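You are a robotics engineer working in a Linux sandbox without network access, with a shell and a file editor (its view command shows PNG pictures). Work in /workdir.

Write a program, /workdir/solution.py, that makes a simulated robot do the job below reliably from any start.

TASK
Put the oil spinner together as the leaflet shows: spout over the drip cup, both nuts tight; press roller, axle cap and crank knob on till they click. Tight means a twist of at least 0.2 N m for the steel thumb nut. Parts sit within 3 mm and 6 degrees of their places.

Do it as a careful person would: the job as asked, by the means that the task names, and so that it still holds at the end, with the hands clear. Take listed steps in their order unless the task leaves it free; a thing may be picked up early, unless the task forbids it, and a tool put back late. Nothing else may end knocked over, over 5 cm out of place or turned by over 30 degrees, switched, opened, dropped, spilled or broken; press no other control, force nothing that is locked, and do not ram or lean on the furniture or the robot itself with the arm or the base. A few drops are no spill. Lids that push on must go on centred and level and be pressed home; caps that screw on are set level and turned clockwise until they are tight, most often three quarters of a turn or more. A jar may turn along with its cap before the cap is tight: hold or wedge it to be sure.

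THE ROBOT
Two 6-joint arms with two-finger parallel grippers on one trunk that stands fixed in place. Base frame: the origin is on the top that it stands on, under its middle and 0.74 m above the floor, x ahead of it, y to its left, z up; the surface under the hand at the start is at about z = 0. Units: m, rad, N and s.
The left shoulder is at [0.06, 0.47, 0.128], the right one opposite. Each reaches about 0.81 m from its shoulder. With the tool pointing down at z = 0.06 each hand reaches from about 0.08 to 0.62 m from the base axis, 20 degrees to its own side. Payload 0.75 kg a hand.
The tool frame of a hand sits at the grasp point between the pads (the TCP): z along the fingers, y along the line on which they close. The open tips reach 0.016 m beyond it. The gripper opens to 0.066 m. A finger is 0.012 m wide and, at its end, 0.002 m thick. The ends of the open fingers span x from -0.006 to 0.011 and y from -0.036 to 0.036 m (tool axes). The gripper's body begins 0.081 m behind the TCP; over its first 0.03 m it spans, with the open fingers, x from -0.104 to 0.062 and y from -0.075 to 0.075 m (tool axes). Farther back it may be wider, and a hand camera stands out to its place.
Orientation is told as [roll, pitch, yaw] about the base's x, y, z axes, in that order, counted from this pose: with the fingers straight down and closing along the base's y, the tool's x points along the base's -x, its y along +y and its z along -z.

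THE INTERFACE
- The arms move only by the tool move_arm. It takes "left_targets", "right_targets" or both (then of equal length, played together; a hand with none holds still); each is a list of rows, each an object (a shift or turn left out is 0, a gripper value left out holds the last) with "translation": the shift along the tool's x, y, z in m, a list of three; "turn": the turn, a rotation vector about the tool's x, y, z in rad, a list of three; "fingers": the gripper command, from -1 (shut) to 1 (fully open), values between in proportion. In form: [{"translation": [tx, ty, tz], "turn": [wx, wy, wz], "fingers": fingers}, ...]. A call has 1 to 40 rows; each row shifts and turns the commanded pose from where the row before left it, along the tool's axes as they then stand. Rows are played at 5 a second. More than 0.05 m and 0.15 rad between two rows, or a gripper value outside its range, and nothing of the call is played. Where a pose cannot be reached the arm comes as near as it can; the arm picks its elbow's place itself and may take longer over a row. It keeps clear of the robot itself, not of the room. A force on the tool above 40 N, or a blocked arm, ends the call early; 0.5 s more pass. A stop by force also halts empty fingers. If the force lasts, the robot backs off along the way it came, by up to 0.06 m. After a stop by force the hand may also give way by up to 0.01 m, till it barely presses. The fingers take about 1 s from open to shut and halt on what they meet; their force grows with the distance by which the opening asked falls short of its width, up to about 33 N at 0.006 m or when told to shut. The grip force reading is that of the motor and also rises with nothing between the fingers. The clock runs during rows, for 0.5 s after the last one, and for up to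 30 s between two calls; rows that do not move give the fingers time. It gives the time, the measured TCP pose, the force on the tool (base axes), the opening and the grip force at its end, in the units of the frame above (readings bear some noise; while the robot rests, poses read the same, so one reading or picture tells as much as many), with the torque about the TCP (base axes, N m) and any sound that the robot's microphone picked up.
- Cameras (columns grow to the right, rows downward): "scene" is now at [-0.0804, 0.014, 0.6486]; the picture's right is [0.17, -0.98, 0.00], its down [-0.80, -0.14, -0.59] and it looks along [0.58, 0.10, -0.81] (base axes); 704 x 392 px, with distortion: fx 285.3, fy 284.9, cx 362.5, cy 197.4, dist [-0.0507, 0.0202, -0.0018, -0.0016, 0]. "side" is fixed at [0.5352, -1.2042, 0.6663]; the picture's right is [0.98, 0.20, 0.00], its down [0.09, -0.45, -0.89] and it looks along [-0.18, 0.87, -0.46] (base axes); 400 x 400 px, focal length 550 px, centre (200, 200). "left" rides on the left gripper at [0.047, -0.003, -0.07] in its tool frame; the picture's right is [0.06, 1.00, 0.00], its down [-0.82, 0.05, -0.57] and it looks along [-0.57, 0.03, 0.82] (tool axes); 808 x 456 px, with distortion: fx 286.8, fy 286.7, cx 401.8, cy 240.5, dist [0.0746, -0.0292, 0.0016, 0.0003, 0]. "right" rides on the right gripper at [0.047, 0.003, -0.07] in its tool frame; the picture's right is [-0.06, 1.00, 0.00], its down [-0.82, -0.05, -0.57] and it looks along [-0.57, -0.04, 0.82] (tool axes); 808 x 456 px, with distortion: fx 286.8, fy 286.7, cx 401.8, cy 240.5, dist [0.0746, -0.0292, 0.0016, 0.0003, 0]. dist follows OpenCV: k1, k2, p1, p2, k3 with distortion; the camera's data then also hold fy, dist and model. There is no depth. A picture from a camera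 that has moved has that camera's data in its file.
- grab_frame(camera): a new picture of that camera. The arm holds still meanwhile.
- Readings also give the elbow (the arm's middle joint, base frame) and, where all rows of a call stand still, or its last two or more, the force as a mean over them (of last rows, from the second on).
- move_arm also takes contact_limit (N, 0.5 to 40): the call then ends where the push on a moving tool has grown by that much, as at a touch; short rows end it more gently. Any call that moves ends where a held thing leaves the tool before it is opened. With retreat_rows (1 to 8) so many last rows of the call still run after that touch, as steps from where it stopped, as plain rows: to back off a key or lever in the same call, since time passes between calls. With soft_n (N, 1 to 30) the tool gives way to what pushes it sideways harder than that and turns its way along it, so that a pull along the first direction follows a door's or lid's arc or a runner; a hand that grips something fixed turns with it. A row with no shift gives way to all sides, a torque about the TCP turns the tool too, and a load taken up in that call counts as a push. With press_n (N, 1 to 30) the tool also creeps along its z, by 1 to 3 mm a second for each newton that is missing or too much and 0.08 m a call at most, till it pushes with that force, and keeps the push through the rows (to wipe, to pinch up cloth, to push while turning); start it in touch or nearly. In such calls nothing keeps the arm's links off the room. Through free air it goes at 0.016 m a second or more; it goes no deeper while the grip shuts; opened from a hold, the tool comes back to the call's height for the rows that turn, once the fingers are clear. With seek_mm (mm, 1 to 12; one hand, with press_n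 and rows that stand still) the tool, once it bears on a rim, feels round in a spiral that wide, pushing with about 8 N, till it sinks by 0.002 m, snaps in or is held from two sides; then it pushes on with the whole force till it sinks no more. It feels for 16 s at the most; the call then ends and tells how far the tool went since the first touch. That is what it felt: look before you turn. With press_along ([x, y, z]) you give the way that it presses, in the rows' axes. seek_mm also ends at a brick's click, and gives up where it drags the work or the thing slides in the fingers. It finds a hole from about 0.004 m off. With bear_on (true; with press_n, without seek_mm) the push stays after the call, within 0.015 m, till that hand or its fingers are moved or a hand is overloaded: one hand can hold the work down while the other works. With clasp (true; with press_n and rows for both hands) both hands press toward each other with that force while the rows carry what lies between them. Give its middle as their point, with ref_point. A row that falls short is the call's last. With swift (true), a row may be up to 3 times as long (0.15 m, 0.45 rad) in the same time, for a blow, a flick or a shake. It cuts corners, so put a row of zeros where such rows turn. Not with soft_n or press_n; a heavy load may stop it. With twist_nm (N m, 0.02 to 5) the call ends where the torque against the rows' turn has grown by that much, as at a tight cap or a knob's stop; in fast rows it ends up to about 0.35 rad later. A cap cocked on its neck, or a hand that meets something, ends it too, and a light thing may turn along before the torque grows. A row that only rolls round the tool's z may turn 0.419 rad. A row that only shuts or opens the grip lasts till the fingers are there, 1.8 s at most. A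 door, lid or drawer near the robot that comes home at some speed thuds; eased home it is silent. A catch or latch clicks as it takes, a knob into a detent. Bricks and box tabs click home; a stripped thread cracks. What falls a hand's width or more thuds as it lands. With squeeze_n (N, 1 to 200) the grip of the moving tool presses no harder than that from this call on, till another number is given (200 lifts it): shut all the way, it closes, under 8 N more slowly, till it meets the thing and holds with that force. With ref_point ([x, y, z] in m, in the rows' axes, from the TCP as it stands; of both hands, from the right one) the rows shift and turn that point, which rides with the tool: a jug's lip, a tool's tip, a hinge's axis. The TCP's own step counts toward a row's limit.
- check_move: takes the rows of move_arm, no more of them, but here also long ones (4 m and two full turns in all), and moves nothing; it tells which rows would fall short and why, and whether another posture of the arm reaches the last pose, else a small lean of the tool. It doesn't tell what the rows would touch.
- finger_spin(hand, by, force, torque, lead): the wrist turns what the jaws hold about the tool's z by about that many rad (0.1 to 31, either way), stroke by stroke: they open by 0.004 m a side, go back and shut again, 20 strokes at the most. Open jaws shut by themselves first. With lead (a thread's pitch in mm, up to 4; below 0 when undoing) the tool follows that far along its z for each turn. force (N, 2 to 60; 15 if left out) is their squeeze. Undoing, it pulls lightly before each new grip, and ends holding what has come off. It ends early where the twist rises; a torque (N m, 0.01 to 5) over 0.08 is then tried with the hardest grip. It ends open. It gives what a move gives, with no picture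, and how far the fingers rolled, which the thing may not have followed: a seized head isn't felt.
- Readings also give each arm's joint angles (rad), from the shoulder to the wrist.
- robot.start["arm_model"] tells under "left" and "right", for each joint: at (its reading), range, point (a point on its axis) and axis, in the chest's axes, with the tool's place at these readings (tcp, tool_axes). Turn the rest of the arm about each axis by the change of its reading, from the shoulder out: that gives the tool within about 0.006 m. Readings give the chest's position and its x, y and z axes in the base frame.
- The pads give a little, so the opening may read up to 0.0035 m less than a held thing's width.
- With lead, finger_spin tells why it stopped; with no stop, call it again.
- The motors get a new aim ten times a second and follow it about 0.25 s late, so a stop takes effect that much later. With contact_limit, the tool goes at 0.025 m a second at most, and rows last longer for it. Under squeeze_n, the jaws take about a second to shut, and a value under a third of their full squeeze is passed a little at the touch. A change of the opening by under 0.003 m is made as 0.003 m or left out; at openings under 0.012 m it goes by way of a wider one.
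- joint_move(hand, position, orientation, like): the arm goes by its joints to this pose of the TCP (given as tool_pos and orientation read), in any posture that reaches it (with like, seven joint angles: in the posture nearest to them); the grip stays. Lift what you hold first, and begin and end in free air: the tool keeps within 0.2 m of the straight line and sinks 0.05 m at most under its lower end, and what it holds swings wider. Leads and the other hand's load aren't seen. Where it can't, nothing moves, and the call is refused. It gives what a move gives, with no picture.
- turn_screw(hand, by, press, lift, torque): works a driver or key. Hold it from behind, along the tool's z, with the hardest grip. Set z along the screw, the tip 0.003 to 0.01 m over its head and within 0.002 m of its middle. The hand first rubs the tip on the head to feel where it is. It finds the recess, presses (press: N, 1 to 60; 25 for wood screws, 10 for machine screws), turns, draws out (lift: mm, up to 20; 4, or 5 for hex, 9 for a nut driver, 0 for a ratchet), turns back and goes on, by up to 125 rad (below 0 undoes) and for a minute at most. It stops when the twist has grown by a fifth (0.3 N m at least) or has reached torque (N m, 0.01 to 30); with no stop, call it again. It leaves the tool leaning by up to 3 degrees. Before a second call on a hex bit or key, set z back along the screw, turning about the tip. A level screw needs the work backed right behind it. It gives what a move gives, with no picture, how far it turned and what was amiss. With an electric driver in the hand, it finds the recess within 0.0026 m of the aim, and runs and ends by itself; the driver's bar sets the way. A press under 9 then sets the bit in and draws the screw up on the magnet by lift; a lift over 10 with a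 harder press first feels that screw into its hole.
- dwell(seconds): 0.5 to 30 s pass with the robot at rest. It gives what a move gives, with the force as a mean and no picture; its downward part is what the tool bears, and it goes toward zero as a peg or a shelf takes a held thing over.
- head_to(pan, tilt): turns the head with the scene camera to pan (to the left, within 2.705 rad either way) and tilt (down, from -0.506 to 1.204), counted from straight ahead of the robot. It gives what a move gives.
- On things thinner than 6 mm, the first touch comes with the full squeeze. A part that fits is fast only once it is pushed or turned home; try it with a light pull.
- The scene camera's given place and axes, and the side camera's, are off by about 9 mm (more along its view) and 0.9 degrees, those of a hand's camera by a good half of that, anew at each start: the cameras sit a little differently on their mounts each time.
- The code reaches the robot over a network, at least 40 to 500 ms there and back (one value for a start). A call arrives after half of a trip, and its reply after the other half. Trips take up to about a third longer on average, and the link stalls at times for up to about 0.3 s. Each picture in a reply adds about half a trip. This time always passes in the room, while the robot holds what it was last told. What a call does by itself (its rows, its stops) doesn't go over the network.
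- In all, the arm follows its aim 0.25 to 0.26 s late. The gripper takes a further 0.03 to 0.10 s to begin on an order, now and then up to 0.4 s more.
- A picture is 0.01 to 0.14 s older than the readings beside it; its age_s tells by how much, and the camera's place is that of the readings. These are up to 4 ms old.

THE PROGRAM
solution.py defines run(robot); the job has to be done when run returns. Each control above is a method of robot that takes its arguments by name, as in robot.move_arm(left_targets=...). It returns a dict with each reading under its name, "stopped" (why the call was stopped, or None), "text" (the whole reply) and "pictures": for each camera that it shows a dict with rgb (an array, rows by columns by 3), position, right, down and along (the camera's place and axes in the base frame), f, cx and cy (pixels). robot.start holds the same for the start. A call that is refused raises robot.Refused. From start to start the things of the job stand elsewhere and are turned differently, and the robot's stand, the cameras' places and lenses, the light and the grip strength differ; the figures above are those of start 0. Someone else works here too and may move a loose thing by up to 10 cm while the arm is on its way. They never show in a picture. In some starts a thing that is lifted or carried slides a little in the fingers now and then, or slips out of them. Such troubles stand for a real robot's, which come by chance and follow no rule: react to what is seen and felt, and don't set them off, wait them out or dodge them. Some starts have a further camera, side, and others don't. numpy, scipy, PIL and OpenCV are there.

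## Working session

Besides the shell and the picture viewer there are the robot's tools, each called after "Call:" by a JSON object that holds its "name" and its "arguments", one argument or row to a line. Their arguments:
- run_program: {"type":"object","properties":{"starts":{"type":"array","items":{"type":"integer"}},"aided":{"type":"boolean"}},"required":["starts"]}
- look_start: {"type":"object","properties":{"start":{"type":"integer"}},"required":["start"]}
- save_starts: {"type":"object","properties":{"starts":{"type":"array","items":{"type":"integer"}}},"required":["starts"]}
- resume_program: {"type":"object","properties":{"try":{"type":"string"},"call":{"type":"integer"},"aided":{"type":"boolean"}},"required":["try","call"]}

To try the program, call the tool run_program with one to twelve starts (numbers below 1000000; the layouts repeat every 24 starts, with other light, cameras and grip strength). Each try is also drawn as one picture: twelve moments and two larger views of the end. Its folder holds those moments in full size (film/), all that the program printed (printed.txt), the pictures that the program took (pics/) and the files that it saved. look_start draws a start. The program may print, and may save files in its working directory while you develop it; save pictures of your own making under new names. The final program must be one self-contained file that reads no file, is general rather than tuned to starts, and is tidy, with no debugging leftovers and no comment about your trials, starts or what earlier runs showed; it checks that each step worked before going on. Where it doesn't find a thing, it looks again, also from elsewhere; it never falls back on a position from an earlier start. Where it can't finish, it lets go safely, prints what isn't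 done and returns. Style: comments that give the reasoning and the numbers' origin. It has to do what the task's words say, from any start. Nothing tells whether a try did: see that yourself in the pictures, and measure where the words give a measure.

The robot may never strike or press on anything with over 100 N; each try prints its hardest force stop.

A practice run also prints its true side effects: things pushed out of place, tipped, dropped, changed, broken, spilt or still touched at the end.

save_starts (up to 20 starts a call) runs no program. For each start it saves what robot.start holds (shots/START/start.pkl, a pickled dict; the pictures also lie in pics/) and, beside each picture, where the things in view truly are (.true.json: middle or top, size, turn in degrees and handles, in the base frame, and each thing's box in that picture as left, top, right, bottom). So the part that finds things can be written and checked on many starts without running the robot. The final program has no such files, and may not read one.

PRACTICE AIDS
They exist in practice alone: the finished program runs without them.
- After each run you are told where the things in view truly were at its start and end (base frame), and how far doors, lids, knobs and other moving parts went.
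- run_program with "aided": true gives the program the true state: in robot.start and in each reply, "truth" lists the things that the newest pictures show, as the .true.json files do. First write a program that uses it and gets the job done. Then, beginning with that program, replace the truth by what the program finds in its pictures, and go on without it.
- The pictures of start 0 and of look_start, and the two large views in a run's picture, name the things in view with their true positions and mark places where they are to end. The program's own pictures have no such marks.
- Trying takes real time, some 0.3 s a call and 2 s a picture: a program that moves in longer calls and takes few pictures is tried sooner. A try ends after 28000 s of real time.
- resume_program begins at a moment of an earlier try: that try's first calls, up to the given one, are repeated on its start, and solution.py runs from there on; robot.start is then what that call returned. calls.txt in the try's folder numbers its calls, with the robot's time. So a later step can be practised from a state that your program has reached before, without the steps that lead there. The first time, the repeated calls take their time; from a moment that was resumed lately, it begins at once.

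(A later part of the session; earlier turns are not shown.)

```bash
cd /workdir; cat src/f_plan.py
```

```text
# ---------------------------------------------------------------- room to move

class Hull:
    """A convex piece of the hand or its load, in the tool's frame."""

    def __init__(self, corners):
        self.corners = corners
        self.planes = np.unique(ConvexHull(corners).equations.round(6), axis=0).astype(np.float32)

    @classmethod
    def tapered(cls, *sections):
        """From cross-sections (z, x from, x to, y from, y to), in mm."""
        return cls(np.array([(x, y, z) for z, *sides in sections for x, y in box(*sides)]) * MM)

    @classmethod
    def round_load(cls, part, grip):
        """An upright prism round a part, which sits at grip in the tool's frame."""
        plan = part.body.cloud[:, :2]
        plan = np.unique(plan[(plan @ ring(1, 0, 16)[0][:, :2].T).argmax(0)], axis=0)
        return cls(apply(grip, np.vstack([np.c_[plan, np.full(len(plan), z)] for z in (0, part.height)])))

    def distance(self, points):
        return (points @ self.planes[:, :3].T + self.planes[:, 3]).max(-1)


# From the gripper's given sizes and its pictures. A finger's y counts outwards from its pad.
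FINGERTIP = Hull.tapered((15.5, -2, 11.5, 0, 2.5), (-32, -22, 22, 0, 24))
FINGER_ROOT = Hull.tapered((-32, -22, 22, 0, 24), (-48, -28, 40, 0, 42), (-81, -38, 55, 0, 42))
GRIPPER = [Hull.tapered((-81, -45, 62, -75, 75), (-125, -45, 62, -75, 75)),       # rail
           Hull.tapered((-81, -104, -30, -30, 30), (-150, -104, -30, -30, 30)),   # the bracket beside it
           Hull.tapered((-125, -45, 45, -45, 45), (-240, -45, 45, -45, 45))]      # wrist
FOREARM_RADIUS = 40 * MM
FAR_ENOUGH = 30 * MM    # gaps are not told apart beyond this
SLIM = 4 * MM           # the fingertips' place is known that much better than the rest of the hand's

# The robot's own standing parts, measured in the pictures: the mast, which leans back, and the arms' feet.
# An arm keeps well off its own foot, so the feet are taken to be nearly as wide as the plates under them.
ROBOT = Body(Tube(52, 0, 85), Tube(32, 60, 400, turn=spin(Y, -20 * DEG), at=(20, 0, 0)),
             *[Tube(*sizes, at=(60, y, 0), foot=foot) for y in (-470, 470)
               for *sizes, foot in ((92, 0, 90, 105), (55, 90, 170, 55))])


def hand_gap(poses, opening, points, load=None):
    """The least distance from the hand, and its load, to any of the points, for each tool pose."""
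    hulls = [FINGERTIP, FINGER_ROOT, *GRIPPER] + ([load] if load else [])
    corners = np.vstack([hull.corners for hull in hulls] + [(0, -0.075, 0)])
    low, high = corners.min(0) - FAR_ENOUGH, corners.max(0) + FAR_ENOUGH
    gaps = np.full(len(poses), FAR_ENOUGH)
    for first in range(0, len(poses), 32):
        some = poses[first:first + 32]
        bounds = apply(some, corners).reshape(-1, 3)
        near = points[((points > bounds.min(0) - FAR_ENOUGH) & (points < bounds.max(0) + FAR_ENOUGH)).all(1)]
        local = apply(inv(some), near).astype(np.float32)
        inside = ((local > low) & (local < high)).all(-1)
        local = local[inside]
        mirrored = np.c_[local[:, X], abs(local[:, Y]) - np.float32(opening / 2), local[:, Z]]
        distances = np.full(inside.shape, FAR_ENOUGH)
        distances[inside] = np.min([FINGERTIP.distance(mirrored) + SLIM, FINGER_ROOT.distance(mirrored)]
                                   + [hull.distance(local) for hull in hulls[2:]], axis=0)
        gaps[first:first + 32] = distances.min(1, initial=FAR_ENOUGH)
    return gaps


def hand_corners(opening, load=None):
    """The corners of the fingertips, and those of all the rest."""
    tips, roots = (np.vstack([(hull.corners + [0, opening / 2, 0]) * [1, side, 1] for side in (-1, 1)])
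                   for hull in (FINGERTIP, FINGER_ROOT))
    return tips, np.vstack([roots] + [hull.corners for hull in GRIPPER + ([load] if load else [])])


class Room:
    """What the hands have to keep clear of: points on things, the table and the wall behind the leaflet."""

    def __init__(self, points, wall, floor=0.0):
        self.points, self.wall, self.floor = points, wall, floor

    def above(self, floor):
        """The room for a hand that takes something from that level as it would from the table."""
        return Room(self.points[self.points[:, Z] > floor + 2 * MM], self.wall, floor)

    @cached_property
    def plan(self):
        return cKDTree(self.points[self.points[:, Z] < 0.15, :2])

    def gap(self, arm, angles, opening, load=None):
        """The distance to things and the wall, and the height of the lowest corner, for each set of angles."""
        elbow, wrist, tool = (arm.root @ pose for pose in links(angles + arm.zeros))
        tips, rest = (apply(tool, corners) for corners in hand_corners(opening, load))
        gaps = np.minimum(hand_gap(tool, opening, self.points, load),
                          self.wall - np.maximum(tips[..., X].max(1), rest[..., X].max(1)))
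        forearm = np.linspace(elbow[:, :3, 3], wrist[:, :3, 3], 8)[2:]
        gaps = np.minimum(gaps, self.tall_tree.query(forearm, distance_upper_bound=0.08)[0].min(0) - FOREARM_RADIUS)
        return gaps, np.minimum(tips[..., Z].min(1) + SLIM, rest[..., Z].min(1))

    @cached_property
    def tall_tree(self):
        return cKDTree(self.points[self.points[:, Z] > 0.08])

    def way(self, arm, goal, opening, load=None):
        """Stations (joint angles) of a short, free way to the goal, or None."""
        ends = np.array([arm.angles, goal])
        end_places = arm.pose_at(ends)[:, :3, 3]

        def leeway(angles):
            gaps, heights = self.gap(arm, angles, opening, load)
            return np.minimum(gaps, heights / 3)    # well above the table, where a small part may lie unseen

        def detours(end):
            pose = arm.pose_at(end)
            inward = unit((arm.root[:3, 3] - pose[:3, 3]) * [1, 1, 0])
            rise, pull = grid([0, 0.03, 0.06, 0.1, 0.15, 0.2], [0, 0.04, 0.09, 0.16])
            angles, spare = arm.solve(shift(pull * inward[X], pull * inward[Y], rise) @ pose)
            return [end] + list(angles[1:][spare[1:] > 0])

        def travel(start, end):
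            return length((end - start) * [0.4, 0.4, 0.3, 0.15, 0.15, 0.08])

        def free(start, end):
            key = start.tobytes() + end.tobytes()
            if key not in known:
                angles = np.linspace(start, end, int(travel(start, end) / 0.012) + 2)
                # The arm trails its path by up to 10 mm; near the ends it goes slowly and may pass closer.
                from_ends = length(arm.pose_at(angles)[:, None, :3, 3] - end_places)
                known[key] = (leeway(angles) >= np.minimum((at_ends - 2 * MM + 0.1 * from_ends).min(1), 18 * MM)).all()
            return known[key]

        def shortened(stations):
            if len(stations) == 1:
                return stations
            farthest = max((k for k in range(2, len(stations)) if free(stations[0], stations[k])), default=1)
            return stations[:1] + shortened(stations[farthest:])

        known, at_ends = {}, leeway(ends)
        ways = [(ends[0], up, down, ends[1]) for up in detours(ends[0]) for down in detours(ends[1])]
        for stations in sorted(ways, key=lambda way: sum(map(travel, way, way[1:]))):
            if free(*stations[:2]) and free(*stations[2:]) and free(*stations[1:3]):
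                return [stations[0]] + [b for a, b in zip(stations, stations[1:]) if travel(a, b) > 0]
        # Out of a tight corner, branches are grown from both ends by random steps, rather up than down.
        trees = [[ends[0]]], [[ends[1]]]
        for side in (0, 1) * 500:
            branch = trees[side][RANDOM.integers(len(trees[side]))]
            pose, step = arm.pose_at(branch[-1]), RANDOM.normal([0, 0, 0, 0, 0, 0.04], np.repeat([8 * DEG, 0.06], 3))
            station, spare = arm.solve(about(pose[:3, 3], nudge(step)) @ pose)
            if spare > 0 and free(branch[-1], station):
                trees[side].append(branch + [station])
                other = min(trees[1 - side], key=lambda other: travel(other[-1], station))
                out, back = (other, trees[side][-1]) if side else (trees[side][-1], other)
                if free(out[-1], back[-1]):
                    note("GROWN", len(trees[0]), len(trees[1]), len(out), len(back))
                    return shortened(out + back[::-1])
        return None


# ---------------------------------------------------------------- grips and routes

TILTS = np.array([-40, -30, -20, -10, 0, 8, 15, 22, 30, 37, 45, 55]) * DEG   # positive lowers the camera's side
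SIDE_TILTS = np.r_[70:181:15, 195:311:15] * DEG
PLAY = 7 * MM       # between each open pad and the part
# Between the hand and other things; the smaller ones if nothing else goes. The hulls are some 5 mm oversize.
LEAST_GAPS = np.array([6, 2, -4]) * MM
REGRIP = 10.0       # the price of setting a part down and taking it again; the other prices count against it


def open_for(part):
    return min(part.width * MM + 2 * PLAY, FULL_OPENING)


def pad_of(part):
    """The point of the tool that comes to lie between the pads on the part: 4 mm up from the fingertips."""
    return np.array([part.pad, 0, 11.5]) * MM


def lift_for(part):
    """From the grip up to where the fingertips are well above the part."""
    return max(part.height - part.floor * MM + 35 * MM, 55 * MM)


def tilt_of(tools):
    return np.arctan2(-tools[..., Z, X], -tools[..., Z, Z]).round(6)


def grasps_of(part, tilts, heights=None):
    """Tool frames in the part's frame, grips by tilts, and which of them the part's own shape allows."""
    hands = spin(Y, -tilts) @ DOWNWARD @ shift(*-pad_of(part))
    tips = apply(hands, FINGERTIP.corners[FINGERTIP.corners[:, Z] > 0])[..., Z]
    if heights is None:
        heights = np.select([np.cos(tilts) > 0.5, np.cos(tilts) < -0.5],
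                            [part.floor * MM - tips.min(1), part.height - part.floor * MM - tips.max(1)], part.height / 2)
    x, y, heading = np.array(part.grips).T
    grasps = (shift(x * MM, y * MM) @ spin(Z, heading))[:, None] @ shift(z=heights) @ hands
    allowed = hand_gap(grasps.reshape(-1, 4, 4), open_for(part), part.body.cloud) > SLIM + 0.5 * MM
    return grasps, allowed.reshape(grasps.shape[:2])


def wrench_at(tilt):
    """The tool in the frame of a nut that it spins."""
    return grasps_of(SPUN_NUT, np.array([tilt]))[0][0, 0]


@dataclass
class Move:
    arm: Arm
    grasp: np.ndarray    # the tool in the part's frame as it is taken
    target: np.ndarray   # where the part is brought
    final: bool


@dataclass
class Stop:
    """A place where a part is taken or put down, with a price for each arm, grip and tilt."""

    pose: np.ndarray
    lift: float          # how far the hand goes straight up and down there
    room: Room
    prices: np.ndarray
    checked: np.ndarray  # for each arm, whether nearness is in the prices yet


class Router:
    """Finds the cheapest chain of grips that takes a part from where it lies to its goal.

    Prices are for lean, stretch and nearness to other things, and for being like a tool pose that has failed.
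    A move costs the prices at both its ends. Nearness is slow to work out, so it is added only where it counts.
    """

    def __init__(self, arms, part, grasps, allowed, failed, least_gap, slack=0.0):
        self.arms, self.part, self.grasps, self.allowed, self.failed = arms, part, grasps, allowed, failed
        self.least_gap = least_gap
        self.slack = slack    # how much nearer to the table than planned a hand may be once it holds the part

    @classmethod
    def for_loose(cls, arms, thing, failed, least_gap=LEAST_GAPS[0]):
        tilts = np.r_[TILTS, SIDE_TILTS] if thing.lean else TILTS
        return cls(arms, thing.part, *grasps_of(thing.part, tilts), failed, least_gap)

    @classmethod
    def for_awkward(cls, arms, part, failed):
        """For a part on its side: grips at any tilt and out to its ends, where the pads still lie on it."""
        tilts, heights = grid(np.arange(0, 360, 4) * DEG, span(5 * MM, part.height - 5 * MM, 7 * MM))
        return cls(arms, part, *grasps_of(part, tilts, heights), failed, LEAST_GAPS[-1])

    @classmethod
    def for_given(cls, arm, grasps, failed):
        return cls([arm], arm.held.part, grasps, np.ones(grasps.shape[:2], bool), failed, LEAST_GAPS[-1], 3 * MM)

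    @classmethod
    def for_held(cls, arm, failed):
        """The grip is given, but a round part may still be put down at any heading."""
        headings = HEADINGS if arm.held.part.is_round else HEADINGS[:1]
        return cls.for_given(arm, (spin(Z, headings) @ inv(arm.held.pose))[:, None], failed)

    def stop(self, pose, room, lift=None, extra=0.0):
        lift = lift or lift_for(self.part)
        tools = pose @ self.grasps
        usable = self.allowed & (abs(tools[..., Z, Y]) < 0.5) & (tools[..., Z, Z] < -0.45)
        tools, prices = tools[usable], np.full((len(self.arms),) + usable.shape, np.inf)
        tilt, roll = tilt_of(tools) / DEG, np.arcsin(tools[:, Z, Y]) / DEG
        tips, rest = (apply(tools, corners)[..., Z].min(1) - room.floor + self.slack
                      for corners in hand_corners(open_for(self.part)))
        common = (0.025 * abs(tilt) + 0.05 * np.maximum(-tilt, 0) + 0.3 * np.maximum(abs(roll) - 7, 0)
                  + np.where((tips > 0.3 * MM) & (rest > 6 * MM), 0, np.inf))
        for other in self.failed:
            alike = np.einsum("nij,ij->n", tools[:, :3, :3], other[:3, :3]) > 1 + 2 * np.cos(26 * DEG)
            common += 6 * (alike & (length(tools[:, :3, 3] - other[:3, 3]) < 30 * MM))
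        for arm, own in zip(self.arms, prices):
            (angles, spare), spare_above = arm.solve(tools), arm.solve(shift(z=lift) @ tools)[1]
            spare = np.minimum(spare, spare_above)
            price = 0.5 * angles[:, 3] ** 2 + 0.15 * angles[:, 5] ** 2 + np.maximum(2 - spare / SUPPLE, 0) ** 2
            own[usable] = np.where(spare > 0, common + price, np.inf)
        return Stop(pose, lift, room, prices + extra, np.zeros(len(self.arms), bool))

    def check(self, stop, number):
        """Raises an arm's prices by how near its open hand comes to other things on its way down."""
        arm, usable = self.arms[number], np.isfinite(stop.prices[number])
        gaps = np.full(usable.sum(), FAR_ENOUGH)
        for rise in span(0, stop.lift, 35 * MM):
            left = gaps > self.least_gap
            if left.any():
                angles = arm.solve(shift(z=rise) @ stop.pose @ self.grasps[usable][left])[0]
                gaps[left] = np.minimum(gaps[left], stop.room.gap(arm, angles, open_for(self.part))[0])
        prices = 4 * np.maximum((22 * MM - gaps) / (16 * MM), 0) ** 2 + 3 * np.maximum(3 - gaps / MM, 0)
        stop.prices[number][usable] += np.where(gaps > self.least_gap, prices, np.inf)
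        stop.checked[number] = True

    def cheapest_of(self, stops):
        """The stop, the grasp and the price that are best for a single taking or putting down."""
        while stops:
            stop = min(stops, key=lambda stop: stop.prices.min() + 0.5 * (not stop.checked.all()))
            arm, grip, tilt = np.unravel_index(stop.prices.argmin(), stop.prices.shape)
            if stop.checked[arm] or not np.isfinite(stop.prices.min()):
                return stop, self.grasps[grip, tilt], stop.prices.min()
            self.check(stop, arm)
        return None, None, np.inf

    def spots(self, room, leans):
        """Stops at free places on the table, the roomier the cheaper."""
        part, found = self.part, []
        x, y = grid(span(0.09, 0.45, 0.03), span(-0.39, 0.39, 0.03))
        for lean in leans:
            plan = apply(part.resting(lean), part.body.cloud)[:, :2]
            plan = plan[ConvexHull(plan).vertices]
            plan = np.vstack([np.linspace(a, b, 1 + int(length(b - a) / 0.02), endpoint=False)
                              for a, b in zip(plan, np.roll(plan, 1, 0))] + [(0, 0)])
            yaws = HEADINGS[:1] if part.is_round and lean != LYING else HEADINGS[::2]
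            for yaw in yaws:
                stands = shift(x, y) @ spin(Z, yaw)
                free = room.plan.query(apply(stands, np.c_[plan, np.zeros(len(plan))])[..., :2])[0].min(1)
                price = 30 * np.maximum(0.07 - free, 0)
                chosen, apart = [], 0.04 if len(yaws) == 1 else 0.08
                for k in np.argsort(price + 0.1 * abs(y)):
                    if free[k] > 18 * MM and all(np.hypot(x[k] - x[j], y[k] - y[j]) > apart for j in chosen):
                        chosen.append(k)
                found += [self.stop(stands[k] @ part.resting(lean), room, extra=price[k]) for k in chosen]
        return found

    def first_move(self, start, goal, direct=True):
        """The first move of the cheapest chain, or None. Without direct the chain has a stop on the table."""
        stops = [start, goal]
        chain, total = self.cheapest_chain(stops, 1) if direct else (None, np.inf)
        if total > REGRIP + 2:
            lean = round(lean_of(start.pose) / LYING) * LYING
            stops += self.spots(goal.room, {*self.part.rests, lean} if lean else [UPRIGHT])
            other, other_total = self.cheapest_chain(stops, 3 + (lean == UPTURNED))
            chain, total = (other, other_total) if other_total < total else (chain, total)
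        if chain is None:
            return None
        arm, kind, stop = chain[0]
        grip, tilt = ((start.prices[arm, :, kind].argmin(), kind) if self.part.is_round
                      else np.unravel_index(kind, self.allowed.shape))
        note("chain", self.part.name, total, [(self.arms[a].side, k) for a, k, _ in chain])
        return Move(self.arms[arm], self.grasps[grip, tilt], stops[stop].pose, stop == 1)

    def cheapest_chain(self, stops, most):
        """The cheapest chain from the first stop to the second, as [(arm, kind of grasp, stop)], and its price.

        It has one move if most is 1, else from two up to most.
        """
        while True:
            # A round part may be put down at another heading, so only the tilt has to match at both ends.
            prices = np.array([(stop.prices.min(1) if self.part.is_round else stop.prices.reshape(len(self.arms), -1))
                               + 0.5 * ~stop.checked[:, None] for stop in stops]).reshape(len(stops), -1)
            reached, history, best = np.r_[0, np.full(len(stops) - 1, np.inf)], [], (np.inf, 0)
            for count in range(1, most + 1):
                taken = reached[:, None] + prices
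                put = taken.min(0) + prices
                history.append((taken.argmin(0), put.argmin(1)))
                reached = put.min(1)
                if (count > 1 or most == 1) and reached[1] < best[0]:
                    best = (reached[1], count)
                reached[:2] = np.inf
                reached += REGRIP
            if best[1] == 0:
                return None, np.inf
            chain, stop, unchecked = [], 1, set()
            for source, way in history[best[1] - 1::-1]:
                arm, kind = divmod(way[stop], prices.shape[1] // len(self.arms))
                chain.insert(0, (arm, kind, stop))
                unchecked |= {(end, arm) for end in (stop, source[way[stop]]) if not stops[end].checked[arm]}
                stop = source[way[stop]]
            if not unchecked:
                return chain, best[0]
            for stop, arm in unchecked:
                self.check(stops[stop], arm)


def free_arc(arm, room, axis, grasp):
    """The widest range of headings (high, low) through which the open hand can go round a nut at that grasp."""
    headings = np.arange(0, 720, 4) * DEG
    angles, spare = arm.solve(axis @ spin(Z, headings) @ grasp)
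    usable = (spare > 0) & (abs(angles[:, 3]) < 1.3) & (abs(angles[:, 5]) < 2.7)
    usable[:90][usable[:90]] = usable[90:][usable[90:]] = room.gap(arm, angles[:90][usable[:90]], open_for(NUT))[0] > 9 * MM
    for least in np.array([1, 0.75, 0.5, 0.25]) * SUPPLE:    # the arm stretches further only to make up a radian
        widest = max(np.split(np.arange(len(headings)), np.flatnonzero(~usable | (spare < least))), key=len)
        if len(widest) > 15:
            break
    return (headings[widest[-1]], headings[widest[1]]) if len(widest) > 1 else (0.0, 0.0)
```

```bash
cd /workdir; cat src/e_arm.py; cat src/i_run.py
```

```text
# ---------------------------------------------------------------- the arms

# Link lengths from robot.start["arm_model"]. The joint angles used here are zero with the arm stretched out
# level; the limits are the model's, a little narrowed.
UPPER_ARM, FOREARM, HAND = 0.3059, 0.3, 0.1998
FLANGE = spin(Y, 90 * DEG)
LOWEST = np.array([-2.9, -3.1, 0.0, -2.0, 0.25, -2.9])
HIGHEST = np.array([2.9, -0.25, 2.6, 2.0, 2.1, 2.9])
STRETCH = 0.595                 # shoulder to wrist; at the full 0.606 the elbow would have no control left
SUPPLE = 15 * MM                # the spare reach for fine work; it leaves the elbow bent by 34 degrees
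DOWNWARD = spin(Y, 180 * DEG)   # the tool at orientation zero
FULL_OPENING = 66 * MM
LENS = {"left": np.array([47.25, -2.9, -70.5]) * MM, "right": np.array([47.25, 2.9, -70.5]) * MM}    # as given, tool frame

# A joint comes to rest short of its aim: by its friction, either way, and by its sag. Both were measured over
# many moves, in degrees, as a constant and a share for each N m that the arm's own weight puts on the joint.
FRICTION = np.array([[0.16, 0.53, 0.44, 0.1, 0.22, 0.14], [0, 0.08, 0, 0, 0, 0]]) * DEG
SAG = np.array([[0, 0.18, 0.41, 0, 0, 0], [0, 0.15, 0, 0.66, 0.28, 0]]) * DEG


def links(angles):
    """The frames of elbow, wrist and tool, from the shoulder."""
    q = np.moveaxis(angles, -1, 0)
    elbow = spin(Z, q[0]) @ spin(Y, q[1]) @ shift(UPPER_ARM)
    wrist = elbow @ spin(Y, q[2]) @ shift(FOREARM)
    return elbow, wrist, wrist @ spin(X, q[3]) @ spin(Y, q[4]) @ spin(X, q[5]) @ shift(HAND) @ FLANGE


def angles_for(tool):
    """Joint angles, elbow up, for tool frames given from the shoulder, and the stretch that they take."""
    wrist = tool[..., :3, 3] - HAND * tool[..., :3, Z]
    stretch = length(wrist)
    far = np.clip(stretch, 0.02, UPPER_ARM + FOREARM - 1e-6)
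    swing = np.arctan2(wrist[..., Y], wrist[..., X])
    lift = -np.arcsin(wrist[..., Z] / stretch) - np.arccos((UPPER_ARM**2 + far**2 - FOREARM**2) / (2 * UPPER_ARM * far))
    bend = np.arccos((far**2 - UPPER_ARM**2 - FOREARM**2) / (2 * UPPER_ARM * FOREARM))
    rest = spin(Y, -lift - bend) @ spin(Z, -swing) @ tool @ FLANGE.T
    return np.stack([swing, lift, bend, np.arctan2(rest[..., 1, 0], -rest[..., 2, 0]),
                     np.arccos(np.clip(rest[..., 0, 0], -1, 1)), np.arctan2(rest[..., 0, 1], rest[..., 0, 2])], -1), stretch


def burden(angles):
    """The moments (N m) of the arm's weight that matter, taking 8, 9 and 9 N for upper arm, forearm and hand."""
    elbow, wrist, tool = links(angles)
    hand = 9 * 0.4 * (tool - wrist)[..., :3, 3]
    arm = 8.5 * elbow[..., :3, 3] + 13.5 * wrist[..., :3, 3] + hand
    axes = (elbow[..., :3, Y], wrist[..., :3, X], (wrist @ spin(X, angles[..., 3]))[..., :3, Y])
    result = np.zeros(angles.shape)
    for joint, axis, lever in zip((1, 3, 4), axes, (arm, hand, hand)):
        result[..., joint] = axis[..., Y] * lever[..., X] - axis[..., X] * lever[..., Y]
    return result


def eased(count):
    """Shares of a way for so many rows, starting and ending gently."""
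    speed = np.minimum(np.minimum(np.arange(count), np.arange(count)[::-1]) + 0.5, 2.0)
    return np.cumsum(speed) / speed.sum()


def rows_for(way, turn, pace):
    """How many eased rows a move of that length and turn takes at this share of the greatest speed."""
    return int(np.ceil(max(way / 0.04, turn / 0.12) / pace + 1.5))


class Link:
    """The line to the robot, with its latest readings and the sounds it has reported."""

    def __init__(self, robot):
        self.robot, self.reply, self.heard = robot, robot.start, ""

    def call(self, control, **arguments):
        try:
            self.reply = getattr(self.robot, control)(**arguments)
        except self.robot.Refused as refusal:
            raise Mishap(f"{control} was refused: {refusal}") from refusal
        self.heard += str(self.reply.get("heard", ""))
        return self.reply

    def picture(self, camera):
        return self.robot.grab_frame(camera=camera)["pictures"][camera]


class Arm:
    """One arm. angles are the joints as read; pose is where the tool truly is, given the measured errors."""

    def __init__(self, link, side):
        self.link, self.side = link, side
        start = link.robot.start
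        self.shoulder = shift(*np.add(start["chest position"], start["arm_model"][side]["point"][1]))
        # The tool's place is read with a fixed offset of about a millimetre, which the camera's place is free of.
        camera, self.offset = View(start["pictures"][side]).read, np.zeros(3)
        self.offset = np.clip(apply(self.read_pose, LENS[side]) - camera[:3, 3], -2 * MM, 2 * MM)
        self.read_mount = inv(self.read_pose) @ camera
        self.set_errors(np.zeros(18))
        self.aim = self.read_pose       # the commanded pose, from which the rows count
        self.adrift = True              # whether that is only a guess, as at first and after a stop
        self.bias = np.zeros(6)         # what the friction model leaves unexplained, such as a load's sag
        self.moves = 0                  # free moves since the load last changed
        self.held = None
        self.errand = None              # while the hand is down among things: its goal, and how far it came down

    def set_errors(self, errors):
        """The errors of the shoulder's frame, of the six joints' zeros and of the camera's mount."""
        self.errors, self.zeros = errors, errors[6:12]
        self.root, self.mount = self.shoulder @ nudge(errors[:6]), self.read_mount @ nudge(errors[12:])

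    def reading(self, name):
        return self.link.reply[f"{self.side}_{name}"]

    @property
    def read_pose(self):
        return frame(Rotation.from_euler("xyz", self.reading("orientation")).as_matrix(),
                     self.reading("tool_pos") - self.offset) @ DOWNWARD

    @property
    def angles(self):
        return angles_for(inv(self.shoulder) @ self.read_pose)[0]

    @property
    def pose(self):
        return self.pose_at(self.angles)

    @property
    def opening(self):
        return self.reading("grip_width")

    @property
    def has_lost_load(self):
        return self.held is not None and self.opening < self.held.part.width * MM / 2

    def pose_at(self, angles):
        return self.root @ links(angles + self.zeros)[2]

    def solve(self, poses):
        """The joint angles for true poses, and the spare reach (m), which is negative where there are none."""
        angles, stretch = angles_for(inv(self.root) @ poses)
        angles = angles - self.zeros
        return angles, np.where(((angles > LOWEST) & (angles < HIGHEST)).all(-1), STRETCH - stretch, -1.0)

    def look(self):
        view = View(self.link.picture(self.side), self.opening)
        view.angles = angles_for(inv(self.shoulder) @ view.read @ inv(self.read_mount))[0]
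        self.place_view(view)
        return view

    def place_view(self, view):
        view.mount, view.tool = self.mount, self.pose_at(view.angles)
        view.pose = view.tool @ self.mount

    @property
    def resting_aim(self):
        """The commanded pose that holds the arm where it is. A stop leaves one like it, to within some 5 mm."""
        return self.shoulder @ links(self.angles + self.lead(self.angles, 0))[2]

    def take_aim(self):
        """Makes the commanded pose a known one; only in free air."""
        self.bias, self.moves = np.zeros(6), 0
        aim = self.resting_aim
        self.link.call("joint_move", hand=self.side, position=aim[:3, 3].tolist(), like=list(self.reading("joint angles")),
                       orientation=Rotation.from_matrix((aim @ DOWNWARD.T)[:3, :3]).as_euler("xyz").tolist())
        self.aim, self.adrift = aim, False

    def send(self, aims, opening=None, rest=1, **options):
        """Plays rows through the commanded poses, then holds still for some rows."""
        rows = []
        for aim in aims:
            step = step_of(inv(self.aim) @ aim)
            most = 0.41 if abs(np.delete(step, Z)).max() < 1e-7 else 0.145    # a row's limits; a plain roll may be longer
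            count = int(max(length(step[:3]) / most, length(step[3:]) / 0.048)) + 1
            for k in range(count):
                row = step_of(inv(nudge(step * k / count)) @ nudge(step * (k + 1) / count)).round(7)
                rows.append({"translation": row[3:].tolist(), "turn": row[:3].tolist()})
            self.aim = aim
        rows += [{"translation": [0.0, 0.0, 0.0]} for _ in range(rest)]
        if opening is not None:
            rows[0]["fingers"] = float(np.clip(2 * opening / FULL_OPENING - 1, -1, 1))
        astray = False    # what a row falls short by is dropped from the commanded pose, too
        for first in range(0, len(rows), 40):
            reply = self.link.call("move_arm", **{f"{self.side}_targets": rows[first:first + 40]}, **options)
            astray |= "out of reach" in reply["text"]
            if reply["stopped"]:
                break
        if reply["stopped"] or astray:
            self.aim, self.adrift = self.resting_aim, True
        return reply

    def lead(self, angles, way):
        """The aim's lead over joints that move forward (way 1) or back (-1), or that are to stay put (0)."""
        moments = burden(angles)
        return way * (FRICTION[0] + FRICTION[1] * moments) - SAG[0] - SAG[1] * moments + self.bias

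    def drive(self, path, free=True, **options):
        """Moves the joints through the rows of the path. Only moves in free air teach about friction."""
        path = np.atleast_2d(path)
        steps = np.diff(np.vstack([self.angles, path]), axis=0)
        way = np.sign(steps) * (abs(steps) > 1e-5)
        for k in range(1, len(way)):
            way[k] = np.where(way[k] == 0, way[k - 1], way[k])
        reply = self.send(self.shoulder @ links(path + self.lead(path, way))[2], **options)
        if reply["stopped"]:
            if free:
                raise Mishap(reply["stopped"])
        elif free:
            # Each call's aim is off by about a millimetre at random, so a miss is believed only in part.
            miss = abs(way[-1]) * np.clip(path[-1] - self.angles, -DEG, DEG)
            self.bias = np.clip(self.bias + max(1 / (self.moves + 1.5), 0.25) * miss, -1.3 * DEG, 1.3 * DEG)
            self.moves += 1
        return reply

    def swept(self, stations, pace=1.0):
        """The rows of a path that runs straight, in joint angles, from station to station."""
        rows = []
        for start, end in zip(stations, stations[1:]):
            poses = self.pose_at(np.linspace(start, end, 9))
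            steps = step_of(inv(poses[:-1]) @ poses[1:])
            count = rows_for(length(steps[:, 3:]).sum(), length(steps[:, :3]).sum(), pace)
            rows.append(start + eased(count)[:, None] * (end - start))
        return np.vstack(rows)

    def straight(self, goal, pace=0.5):
        """The rows of a path on which the tool runs straight to the goal."""
        start = self.pose
        step = step_of(inv(start) @ goal)
        shares = eased(rows_for(length(step[3:]), length(step[:3]), pace))
        return self.solve(np.array([start @ nudge(share * step) for share in shares]))[0]

    def glide(self, goal, pace=0.5, **options):
        return self.drive(self.straight(goal, pace), **options)

    def withdraw(self, **options):
        """Goes straight up to the height from which the errand began."""
        goal, lift = self.errand
        self.glide(shift(z=max(goal[Z, 3] + lift - self.pose[Z, 3], 0)) @ self.pose, **options)
        self.errand = None

    def rates(self, point):
        """How the tool turns and how a point of it (room) moves with each joint: 6 x 6."""
        moved = self.pose_at(self.angles + 1e-5 * np.eye(6)) @ inv(self.pose)
        return step_of(shift(*-point) @ moved @ shift(*point)).T / 1e-5

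    def settle(self, goal, point, tolerance=0.5 * MM, turn=2 * DEG):
        """Brings a point of the tool (its frame) to its place in the goal pose; gives the miss (room).

        Turning the shoulder or the elbow back means crossing up to 20 mm of slack, so the last millimetres are
        made with the swing and the wrist, at the price of a fraction of a degree in lean.
        """
        allowed = np.array([0.8 * DEG, 0.8 * DEG, turn, tolerance, tolerance, 2 * MM])
        for attempt in range(7):
            here = apply(self.pose, point)
            miss = step_of(shift(*-here) @ goal @ inv(self.pose) @ shift(*here))
            if attempt >= SETTLELOG: note("      settle", attempt, miss / np.repeat([DEG, MM], 3), self.angles / DEG, self.bias / DEG, self.reading("contact_force"))
            if attempt == 6 or (length(miss[3:5]) < tolerance and (abs(miss) < allowed).all()):
                return miss[3:]
            rates = self.rates(here) / allowed[:, None]
            for joints in ([0, 4], [0, 4, 5], [0, 3, 4, 5], [0, 1, 3, 4, 5], [0, 1, 2, 3, 4, 5]):
                step = np.zeros(6)
                step[joints] = np.linalg.lstsq(rates[:, joints], miss / allowed, rcond=None)[0]
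                if abs(rates @ step - miss / allowed).max() < 0.85:
                    break
            self.drive(self.angles + np.where(abs(step) > 0.02 * DEG, step, 0))

    def grip(self, opening, **options):
        return self.send([], opening, **options)


def run(robot):
    job, left = Job(robot), list(STEPS)
    if job.persist(job.survey, [step.part for step in STEPS]):
        job.persist(job.make_way)
        while left and job.persist(job.do, left[0]):
            left.pop(0)
    if not job.persist(job.clear_hands):
        print("Not done: the hands could not be brought clear.")
    if left:
        print("Not done:", ", ".join(step.part.name for step in left) + ".")
    else:
        print("The oil spinner is put together.")
```

```bash
cd /workdir; sed -n 262,297p src/h_job.py; cat src/g_bench.py
```

```text
                self.inspect(thing)
            if thing.lean == LYING:
                thing = self.ease_out(thing)
            room, seat = self.room(thing), self.base @ self.seat_of(step)
            aside, rise = length((thing.pose - seat)[:2, 3]), (thing.pose - seat)[Z, 3]
            lift = max(lift_for(step.part), step.lift - rise) if aside < 5 * MM else None
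            for least_gap in LEAST_GAPS:
                router = Router.for_loose(self.arms, thing, self.failed, least_gap)
                grazing = tilt_of(thing.pose @ router.grasps) > 50 * DEG    # the camera then tells distances badly
                start = router.stop(thing.pose, room.above(thing.bottom), lift, 4.0 * grazing)
                move = router.first_move(start, self.goal_for(router, step, room, seat), direct=not thing.askew)
                if move:
                    break
            else:
                break
            note("move", thing.part.name, move.arm.side, move.final, tilt_of(thing.pose @ move.grasp) / DEG)
            self.take(thing, move, start.lift)
            if move.final:
                return move
            thing = self.set_down(move.arm, move.target)
        raise Mishap(f"no grip takes the {thing.part.name} to its place")

    def goal_for(self, router, step, room, seat):
        """The router's stop at the step's place."""
        tilts = tilt_of(router.grasps[0])
        extra = self.wrench_prices(tilts, room, seat)[:, None] if step.part is NUT else 0.0
        return router.stop(seat, room, step.lift, extra + 0.6 * np.maximum(tilts / DEG - step.steepest, 0))

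    def wrench_prices(self, tilts, room, seat):
        """For each arm and tilt, a price for the strokes that a nut takes. An upright hand only has to roll."""
        arcs = np.array([[-np.diff(free_arc(arm, room, seat, wrench_at(tilt)))[0] if 0 <= tilt < 50 * DEG else 0.0
                          for tilt in tilts] for arm in self.arms])
        prices = 40 / (arcs + 0.01) + 25 * (tilts != 0)
        return np.where(arcs > 0.7, prices - prices.min(), np.inf)

    def make_way(self):
# ---------------------------------------------------------------- the bench

# How far off the arms may be, from the robot's description: the shoulder's frame, the joints' zeros, the camera.
ERROR_SPREAD = np.repeat([0.3 * DEG, 4 * MM, 2.5 * DEG, 2.5 * DEG, 0.6 * DEG, 5 * MM], 3)
SIGHT = unit(np.array([-0.36, 0, 0.93]))    # tool frame: the middle of what the open fingers leave in view
CALIBRATION_VIEWS = 8

# Places (x, y) that the left hand looks at to see its half of the table, and then to see behind things.
LOOKOUTS = [(0.5, 0.05), (0.52, 0.33), (0.32, 0.3), (0.1, 0.2)]
FURTHER_LOOKOUTS = [(0.2, 0.02), (0.4, 0.18), (0.6, 0.22), (0.45, 0.48), (0.26, 0.46), (0.1, 0.33)]


def whitener(weight, turn, place):
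    """Scales a pose's error to unit size, given a fit's weight and what no picture can better."""
    floor = np.diag(np.repeat([turn, place], 3) ** 2)
    return np.linalg.cholesky(np.linalg.inv(np.linalg.inv(weight + np.eye(6)) + floor)).T


class Bench:
    """The robot at its table, and what is known of the things on it."""

    def __init__(self, robot):
        self.link = Link(robot)
        self.arms = [Arm(self.link, side) for side in ("left", "right")]
        self.base = self.leaflet = None
        self.head = None    # where the head's camera truly is, once the survey is over
        self.loose, self.fitted = [], []
        self.last_seen = np.array([0.3, 0.0, 0.0])    # where a search for a lost part begins
        self.tumbled = set()                          # the parts that may have fallen over
        self.vanished = []                            # things that a near view did not bear out
        self.robot_cloud = ROBOT.surface(12 * MM)

    def things(self, without=None):
        """Bodies and poses (room) of all that is on the table."""
        return ([(BASE, self.base)] + [(t.part.body, self.base @ t.pose) for t in self.fitted if t is not without]
                + [(t.part.body, t.pose) for t in self.loose if t is not without])

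    def assembly(self, without=None):
        """The base and what is fitted to it, as one body."""
        return BASE.joined([(thing.part.body, thing.pose) for thing in self.fitted if thing is not without])

    @property
    def fixtures(self):
        return [(LEAFLET, self.leaflet), (ROBOT, EYE)]

    def around(self, thing=None):
        """All that could hide the thing, as one body."""
        return Body().joined(self.things(thing) + self.fixtures)

    def room(self, without=None, things=None):
        clouds = [apply(pose, body.cloud) for body, pose in things or self.things(without)]
        return Room(np.vstack(clouds + [self.robot_cloud, apply(self.leaflet @ SHEET.pose, SHEET.surface(15 * MM))]),
                    apply(self.leaflet, (LEAFLET_DEPTH, 0, 0))[X])

    # ------------------------------------------------------------ getting about

    def home(self, arm):
        """Joint angles at which the arm is out of the other's way and hides nothing from the head."""
        return arm.solve(arm.root @ shift(0.2, 0, 0.19) @ DOWNWARD)[0]

    def travel(self, arm, goal, opening=None):
        """Takes the hand, and what it holds, to the joint angles by a free way; the other arm makes room first."""
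        for other in self.arms:
            if other is not arm and abs(other.angles - self.home(other)).max() > 10 * DEG:
                self.follow_way(other, self.home(other))
        self.follow_way(arm, goal, opening)

    def approach(self, arm, goal, lift, opening=None):
        """Takes the hand to a place straight above the goal."""
        self.travel(arm, arm.solve(shift(z=lift) @ goal)[0], opening)
        arm.errand = goal, lift

    def go_home(self):
        for arm in self.arms:
            self.follow_way(arm, self.home(arm))

    def follow_way(self, arm, goal, opening=None):
        if arm.adrift:
            with suppress(Mishap):    # it is refused near the robot itself; the guess will do to get away
                arm.take_aim()
        load = arm.held and Hull.round_load(arm.held.part, arm.held.pose)
        stations = self.room().way(arm, goal, max(arm.opening, opening or 0), load)
        if stations is None:
            raise Mishap(f"no free way for the {arm.side} hand")
        if len(stations) > 1:
            arm.drive(arm.swept(stations, 0.7 if load else 1.0), opening=opening)

    def viewpoints(self, arm, point, distances, height=0.0):
        """Free joint angles from which the hand's camera has the point in the clear, and the camera's places."""
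        bearing = np.arctan2(*(point - arm.root[:3, 3])[1::-1])
        heading, tilt, roll, distance = grid(bearing + span(-120, 120, 20) * DEG, span(-30, 45, 15) * DEG,
                                             span(-30, 30, 15) * DEG, distances)
        hands = spin(Z, heading) @ spin(Y, -tilt) @ spin(X, roll) @ DOWNWARD
        eyes = point - distance[:, None] * (hands[:, :3, :3] @ SIGHT)
        hands[:, :3, 3] = eyes - hands[:, :3, :3] @ arm.mount[:3, 3]
        angles, spare = arm.solve(hands)
        usable = (spare > 10 * MM) & (abs(angles[:, 3]) < 1.0) & (hands[:, Z, 3] > height)
        gaps, heights = self.room().gap(arm, angles[usable], FULL_OPENING)
        usable[usable] = (gaps > FAR_ENOUGH - MM) & (heights > 50 * MM)
        return angles[usable], eyes[usable]

    # ------------------------------------------------------------ the arms' errors

    def sight_fingers(self, arm):
        """Where the fingers are, seen from the hand's camera; this tells how the camera sits on the hand."""
        view = arm.look()
        view.pose, view.mount = arm.mount, None
        fingers = Body(*[Wire(*edge) for side in (-1, 1) for edge in finger_edges(view.opening, side)])
        roll, x, y, z = grid(span(-2, 2, 1) * DEG, *[span(-9, 9, 1.5) * MM] * 3)
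        light = view.tones[..., 0]
        outlines = np.maximum(light, 0.7 * np.median(light[:150]))    # blots out the edges within the dark fingers
        pose = view.best_motion(fingers, EYE, shift(x, y, z) @ spin(Z, roll), image=outlines, blur=1.5)
        found = fit([view], fingers, pose, (2, 2, 2, 10, 10, 10), reach=6, pivot=EYE)
        return [(inv(view.pose) @ found.pose, whitener(found.weight, 0.05 * DEG, 0.15 * MM))] * int(found.support > 0.6)

    def sight_base(self, view, doubt):
        """The base as the view shows it, when the camera may point wrong by doubt (degrees)."""
        green = view.tones[..., 2] - 1.5 * view.tones[..., 1]
        pitch, yaw, roll = grid(*[span(-doubt, doubt, 0.8) * DEG] * 2, span(-doubt / 2, doubt / 2, 2) * DEG)
        motions = view.pose @ spin(X, pitch) @ spin(Y, yaw) @ spin(Z, roll) @ inv(view.pose)
        pose = view.best_motion(BASE, self.base, motions, image=green, blur=2)
        return fit([view], BASE, pose, (5, 5, 5, 30, 30, 30), reach=12)

    def calibrate(self):
        """Measures both arms' errors and the base's place by looking at the base from many postures."""
        fingers, sights, views = {arm: [] for arm in self.arms}, {arm: [] for arm in self.arms}, []
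        for arm in self.arms:
            for opening in (45 * MM, 25 * MM, FULL_OPENING):
                arm.grip(opening)
                fingers[arm] += self.sight_fingers(arm)
                self.solve_errors(fingers, sights)
        for arm in self.arms:
            # High enough to clear the posts (168 mm) even with the errors still unknown.
            angles, _ = self.viewpoints(arm, apply(self.base, (0, -0.03, 0.04)), (0.27, 0.36), height=0.22)
            chosen = [angles[length(angles - angles.mean(0)).argmin()]]
            while len(chosen) < CALIBRATION_VIEWS + 4:    # unlike postures, and some to spare
                chosen.append(angles[length((angles[:, None] - chosen) * [2, 2, 1.5, 1, 1, 0.5]).min(1).argmax()])
            spare = chosen[CALIBRATION_VIEWS:]
            for goal in chosen[:1] + sorted(chosen[1:CALIBRATION_VIEWS], key=lambda goal: goal[5]) + spare:
                if len(sights[arm]) < CALIBRATION_VIEWS:
                    self.travel(arm, goal)
                    view = arm.look()
                    found = self.sight_base(view, (12, 7, 4)[min(len(sights[arm]), 2)])
                    note("sight", arm.side, found.support, found.count, step_of(inv(self.base) @ found.pose) / np.repeat([DEG, MM], 3))
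                    if found.support > 0.5 and found.count > 100:
                        scale = whitener(found.weight, 0.07 * DEG, 0.4 * MM)
                        sights[arm].append((view.angles, inv(view.pose) @ found.pose, scale))
                        self.solve_errors(fingers, sights)
                    views.append((arm, view))
            if len(sights[arm]) < CALIBRATION_VIEWS - 3:
                raise Mishap(f"the {arm.side} hand's camera does not make out the base")
        if self.solve_errors(fingers, sights) > 1.6:    # twice the usual
            raise Mishap("the sights of the base do not agree")
        for arm, view in views:
            arm.place_view(view)
        return [view for _, view in views]

    def solve_errors(self, fingers, sights):
        """The arms' errors and the base's place on the table that explain all sights best; gives the misfit."""
        def misfit(values):
            base = shift(*values[:2]) @ spin(Z, values[2])
            result = [(values[:3] - start[:3]) / [0.1, 0.1, 0.3]]
            for arm, errors in zip(self.arms, values[3:].reshape(2, -1)):
                arm.set_errors(errors)
                result += [errors / ERROR_SPREAD] + [scale @ step_of(arm.mount @ seen) for seen, scale in fingers[arm]]
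                if sights[arm]:
                    angles, seen, scale = map(np.array, zip(*sights[arm]))
                    stray = step_of(about(-base[:3, 3], arm.pose_at(angles) @ arm.mount @ seen @ inv(base)))
                    result.append((scale @ stray[..., None]).ravel())
            return np.concatenate(result)

        start = np.r_[self.base[:2, 3], yaw_of(self.base), self.arms[0].errors, self.arms[1].errors]
        values = least_squares(misfit, start, loss="soft_l1", f_scale=2, x_scale=0.01, max_nfev=30).x
        self.base = shift(*values[:2]) @ spin(Z, values[2])
        note("solve", np.sqrt(np.mean(misfit(values) ** 2)))
        return np.sqrt(np.mean(np.minimum(misfit(values) ** 2, 16)))    # a single bad sight is outvoted

    # ------------------------------------------------------------ keeping track of the base

    def track_base(self, views, screen, least=2 * MM):
        """Follows the base, which slides if a hand pushes it; gives whether the views make it out.

        Only the base's own edges count, as the parts on it have play. One close view places it to about a
        millimetre, which is no better than it is known; so a change of less than least is let be.
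        """
        others, spread = screen.joined(self.things()[1:]), (0.01, 0.01, 0.5, 2, 2, 0.5)
        found = fit(views, BASE, self.base, spread, others, reach=4)
        if found.support < 0.5 and found.count > 100:
            x, y, yaw = grid(*[span(-10, 10, 1.5) * MM] * 2, span(-4, 4, 1) * DEG)
            pose = views[0].best_motion(BASE, self.base, about(self.base[:3, 3], shift(x, y) @ spin(Z, yaw)), others)
            other = fit(views, BASE, pose, spread, others, reach=4)
            note("   wide base", found.support, other.support)
            found = other if other.support > found.support + 0.15 else found
        seen = found.support > 0.4 and found.support * found.count > 55
        posts = [(-POST * MM, 0, 0), (POST * MM, 0, 0)]
        moved = length(apply(flattened(found.pose), posts) - apply(self.base, posts)).max()
        note("base", found.support, found.count, step_of(inv(self.base) @ found.pose)[2:] / [DEG, MM, MM, MM], moved / MM)
        if seen and moved > least:
            note("BASE MOVED", moved / MM)
            self.base = flattened(found.pose)
        return seen

    def spot_base(self):
        """Follows the base with the head's camera if it is far from where it was; gives whether it is."""
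        scene = View(self.link.picture("scene"))
        scene.pose = self.head
        here = fit([scene], self.assembly(), self.base, (0.1, 0.1, 0.5, 1.5, 1.5, 1), reach=2)
        there = here if here.support > 0.55 else find_base(scene, self.assembly())
        note("spot", here.support, there.support)
        moved = there.support > max(here.support + 0.15, 0.3)
        self.base = flattened(there.pose) if moved else self.base
        return moved

    def follow_base(self):
        """Makes sure where the base is: roughly with the head's camera, finely with those of the empty hands."""
        self.spot_base()
        views = [view for arm in self.arms for view in self.look_at(arm, apply(self.base, (0, -0.04, 0)), 0.23)]
        if views:
            self.track_base(views, Body(), 0.8 * MM)

    # ------------------------------------------------------------ looking for things

    def look_at(self, arm, point, height=0.13):
        """Views (one, or none) of a point from as nearly above as may be, with the hand over the tallest part."""
        angles, eyes = self.viewpoints(arm, point, (max(0.3, height + 0.14),), height)
        if not len(angles):
            return []
        price = -2 * unit(eyes - point)[:, Z] + 0.15 * length(angles - arm.angles) + 0.2 * length(angles[:, 3::2])
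        self.travel(arm, angles[price.argmin()], FULL_OPENING)
        return [arm.look()]

    def lookouts(self, places):
        return [(arm, np.array([x, side * y, 0])) for arm, side in zip(self.arms[::-1], (-1, 1)) for x, y in places]

    def spot_parts(self, parts, views):
        """Things for those of the parts that the views show."""
        found = find(parts, views, self.things() + self.fixtures, Body().joined(self.fixtures[:1]), self.tumbled)
        for thing in found:
            note("found", thing.part.name, thing.merit, thing.middle, thing.lean)
            if thing.part in (BAR, WHEEL, ROLLER, CAP) and thing.lean == UPRIGHT:    # marks that show from above
                others = [(other.part.body, other.pose) for other in found if other is not thing]
                orient(thing, nearest_views(views, thing.middle, 3), self.around().joined(others))
        return found

    def survey(self, parts):
        """Finds the base and the leaflet with the head's camera, then the arms' errors, then the parts."""
        for arm in self.arms if self.base is None else []:    # at the start the hands are high above everything
            arm.take_aim()
            arm.drive(arm.swept([arm.angles, self.home(arm)]))
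        for pan, tilt in ((0.0, 0.95), (0.3, 0.8), (-0.3, 0.8), (0.0, 1.15)):
            self.link.call("head_to", pan=pan, tilt=tilt)
            scene = View(self.link.picture("scene"))
            found = find_base(scene, BASE)
            if found.support > 0.45:
                break
        else:
            raise Mishap("the spinner's base is nowhere to be seen")
        self.base, self.loose, eye = flattened(found.pose), [], inv(found.pose) @ scene.pose
        scene.pose = self.base @ eye    # the base tells how the head's camera truly points
        self.leaflet = find_leaflet(scene)
        views = self.calibrate()
        scene.pose = self.base @ eye
        self.leaflet = find_leaflet(scene)
        for arm, point in self.lookouts(LOOKOUTS):
            views += self.look_at(arm, point)
        self.loose = self.spot_parts(parts, views)
        self.head = scene.pose

    def look_round(self, point):
        """Views of a point from five unlike sides, with the hands above anything that may lie on the spinner."""
        places = [(arm, angles, unit(eye - point)) for arm in self.arms
                  for angles, eye in zip(*self.viewpoints(arm, point, (0.28, 0.36), 0.23))]
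        if not places:
            return []
        sides = np.array([side for _, _, side in places]) + RANDOM.normal(0, 0.05, (len(places), 3))
        chosen = [sides[:, Z].argmax()]
        while len(chosen) < 5:
            chosen.append((length(sides[:, None] - sides[chosen]).min(1) * sides[:, Z]).argmax())
        views = []
        for arm, angles, _ in sorted((places[k] for k in chosen), key=lambda place: (place[0].side, place[1][5])):
            self.travel(arm, angles, FULL_OPENING)
            views.append(arm.look())
        return views

    def lose(self, part, place):
        self.tumbled.add(part)
        self.last_seen = place

    def hunt(self, part, near):
        """The part in whatever pose it lies near a point, as a list of one thing or none."""
        views = self.look_round(np.r_[near[:2], 0.05])
        dump("hunt", views, [part], near, self.things(), self.leaflet)
        return find_fallen(part, views, self.things(), Body().joined(self.fixtures), near) if views else []

    def sightings(self, parts):
        """Things for the parts, first from where one was last seen and then from farther and farther away."""
        near = self.last_seen
        for part in self.tumbled.intersection(parts):
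            yield from self.hunt(part, near)
        nearest = min(self.arms, key=lambda arm: length(arm.root[:3, 3] - near))
        places = sorted(self.lookouts(LOOKOUTS + FURTHER_LOOKOUTS), key=lambda place: length(place[1] - near))
        for arm, point in [(nearest, near * (1, 1, 0))] + places:
            views = self.look_at(arm, point) if parts else []
            for thing in self.spot_parts(parts, views) if views else []:
                yield from (thing.part in self.tumbled and self.hunt(thing.part, thing.middle)) or [thing]

    def search(self, parts):
        """Adds the parts to the loose things. A faint one, or one that has misled before, waits for a better."""
        doubtful = []
        for thing in self.sightings(parts):
            note("sighted", thing.part.name, thing.merit, thing.middle, lean_of(thing.pose) / DEG, thing.askew)
            misled = sum(length(other.middle - thing.middle) < 9 * MM for other in self.vanished if other.part is thing.part)
            worth, thing.sure = thing.merit - 0.15 * misled, misled > 0 and thing.merit > CERTAIN
            if worth < CERTAIN:
                doubtful.append((worth, thing))
            elif thing.part in parts:
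                parts.remove(thing.part)
                self.loose.append(thing)
        for _, thing in sorted(doubtful, key=lambda doubt: -doubt[0]):
            if thing.part in parts and not any(overlap(thing, other) for other in self.loose):
                parts.remove(thing.part)
                self.loose.append(thing)
        self.tumbled.update(parts)

    def look_closely(self, thing, mark, turns, others):
        """A view from where a mark on the thing would show best, over the turns that it may have."""
        turns, choices = turns[::len(turns) // 12 + 1], []
        for arm in self.arms:
            angles, eyes = self.viewpoints(arm, thing.middle, np.array([0.14, 0.18, 0.23]) + thing.part.radius)
            for k in RANDOM.permutation(len(eyes))[:160]:
                seen = len(mark_outlines(thing, mark, turns, eyes[k], 500, others)[0]) / length(eyes[k] - thing.middle)
                effort = 1 + 0.04 * length(angles[k] - arm.angles) + 0.1 * abs(angles[k, 3])
                choices.append((seen / effort, arm, angles[k]))
        if not choices:
            raise Mishap(f"no hand gets a view of the {thing.part.name}")
        _, arm, angles = max(choices, key=lambda choice: choice[0])
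        self.travel(arm, angles, FULL_OPENING)
        return arm.look()

    def inspect(self, thing):
        """Looks at the thing from one side after another until it is plain which way it faces."""
        views, turns = [], thing.part.turns
        for _ in range(5):
            views.append(self.look_closely(thing, thing.part.mark, turns, self.around(thing)))
            self.measure(thing, views[-1])
            turns = orient(thing, views, self.around(thing))
            if thing.oriented:
                return
        raise Mishap(f"cannot tell which way the {thing.part.name} faces")

    def measure(self, thing, view):
        """Corrects a loose thing's place from a near view, or forgets it if it is no longer there."""
        others = self.around(thing)
        if len(view.outline(thing.part.body, thing.pose, others)[0]) > 30:
            large = thing.part.radius > 50 * MM    # its size tells the distance better than the table's height does
            seen = weigh(view, thing, others, 8, height=1.5 if large else 0.2)
            note("measure", thing.part.name, seen.merit, (seen.middle - thing.middle) / MM)
            show(view, [(thing.part.body, seen.pose)])
            # The farther off the best fit lies, the likelier it is one to a shadow.
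            if seen.merit < CONVINCING * (0.7 + length(seen.middle - thing.middle) / (10 * MM)):
                if thing.sure:
                    return
                self.tumbled.update(other.part for other in self.vanished if other.part is thing.part)
                self.loose.remove(thing)
                self.vanished.append(thing)
                self.last_seen = thing.middle
                raise Mishap(f"the {thing.part.name} is no longer where it was")
            thing.pose = seen.pose
            if thing.part.mark is HOLE: note("   hole", hole_votes(view, thing, others))
            if thing.oriented and thing.part.mark is HOLE and np.diff(hole_votes(view, thing, others)) > 0.6:
                thing.pose = thing.pose @ thing.part.turns[1]
                raise Mishap(f"the {thing.part.name} lies the other way round")
```

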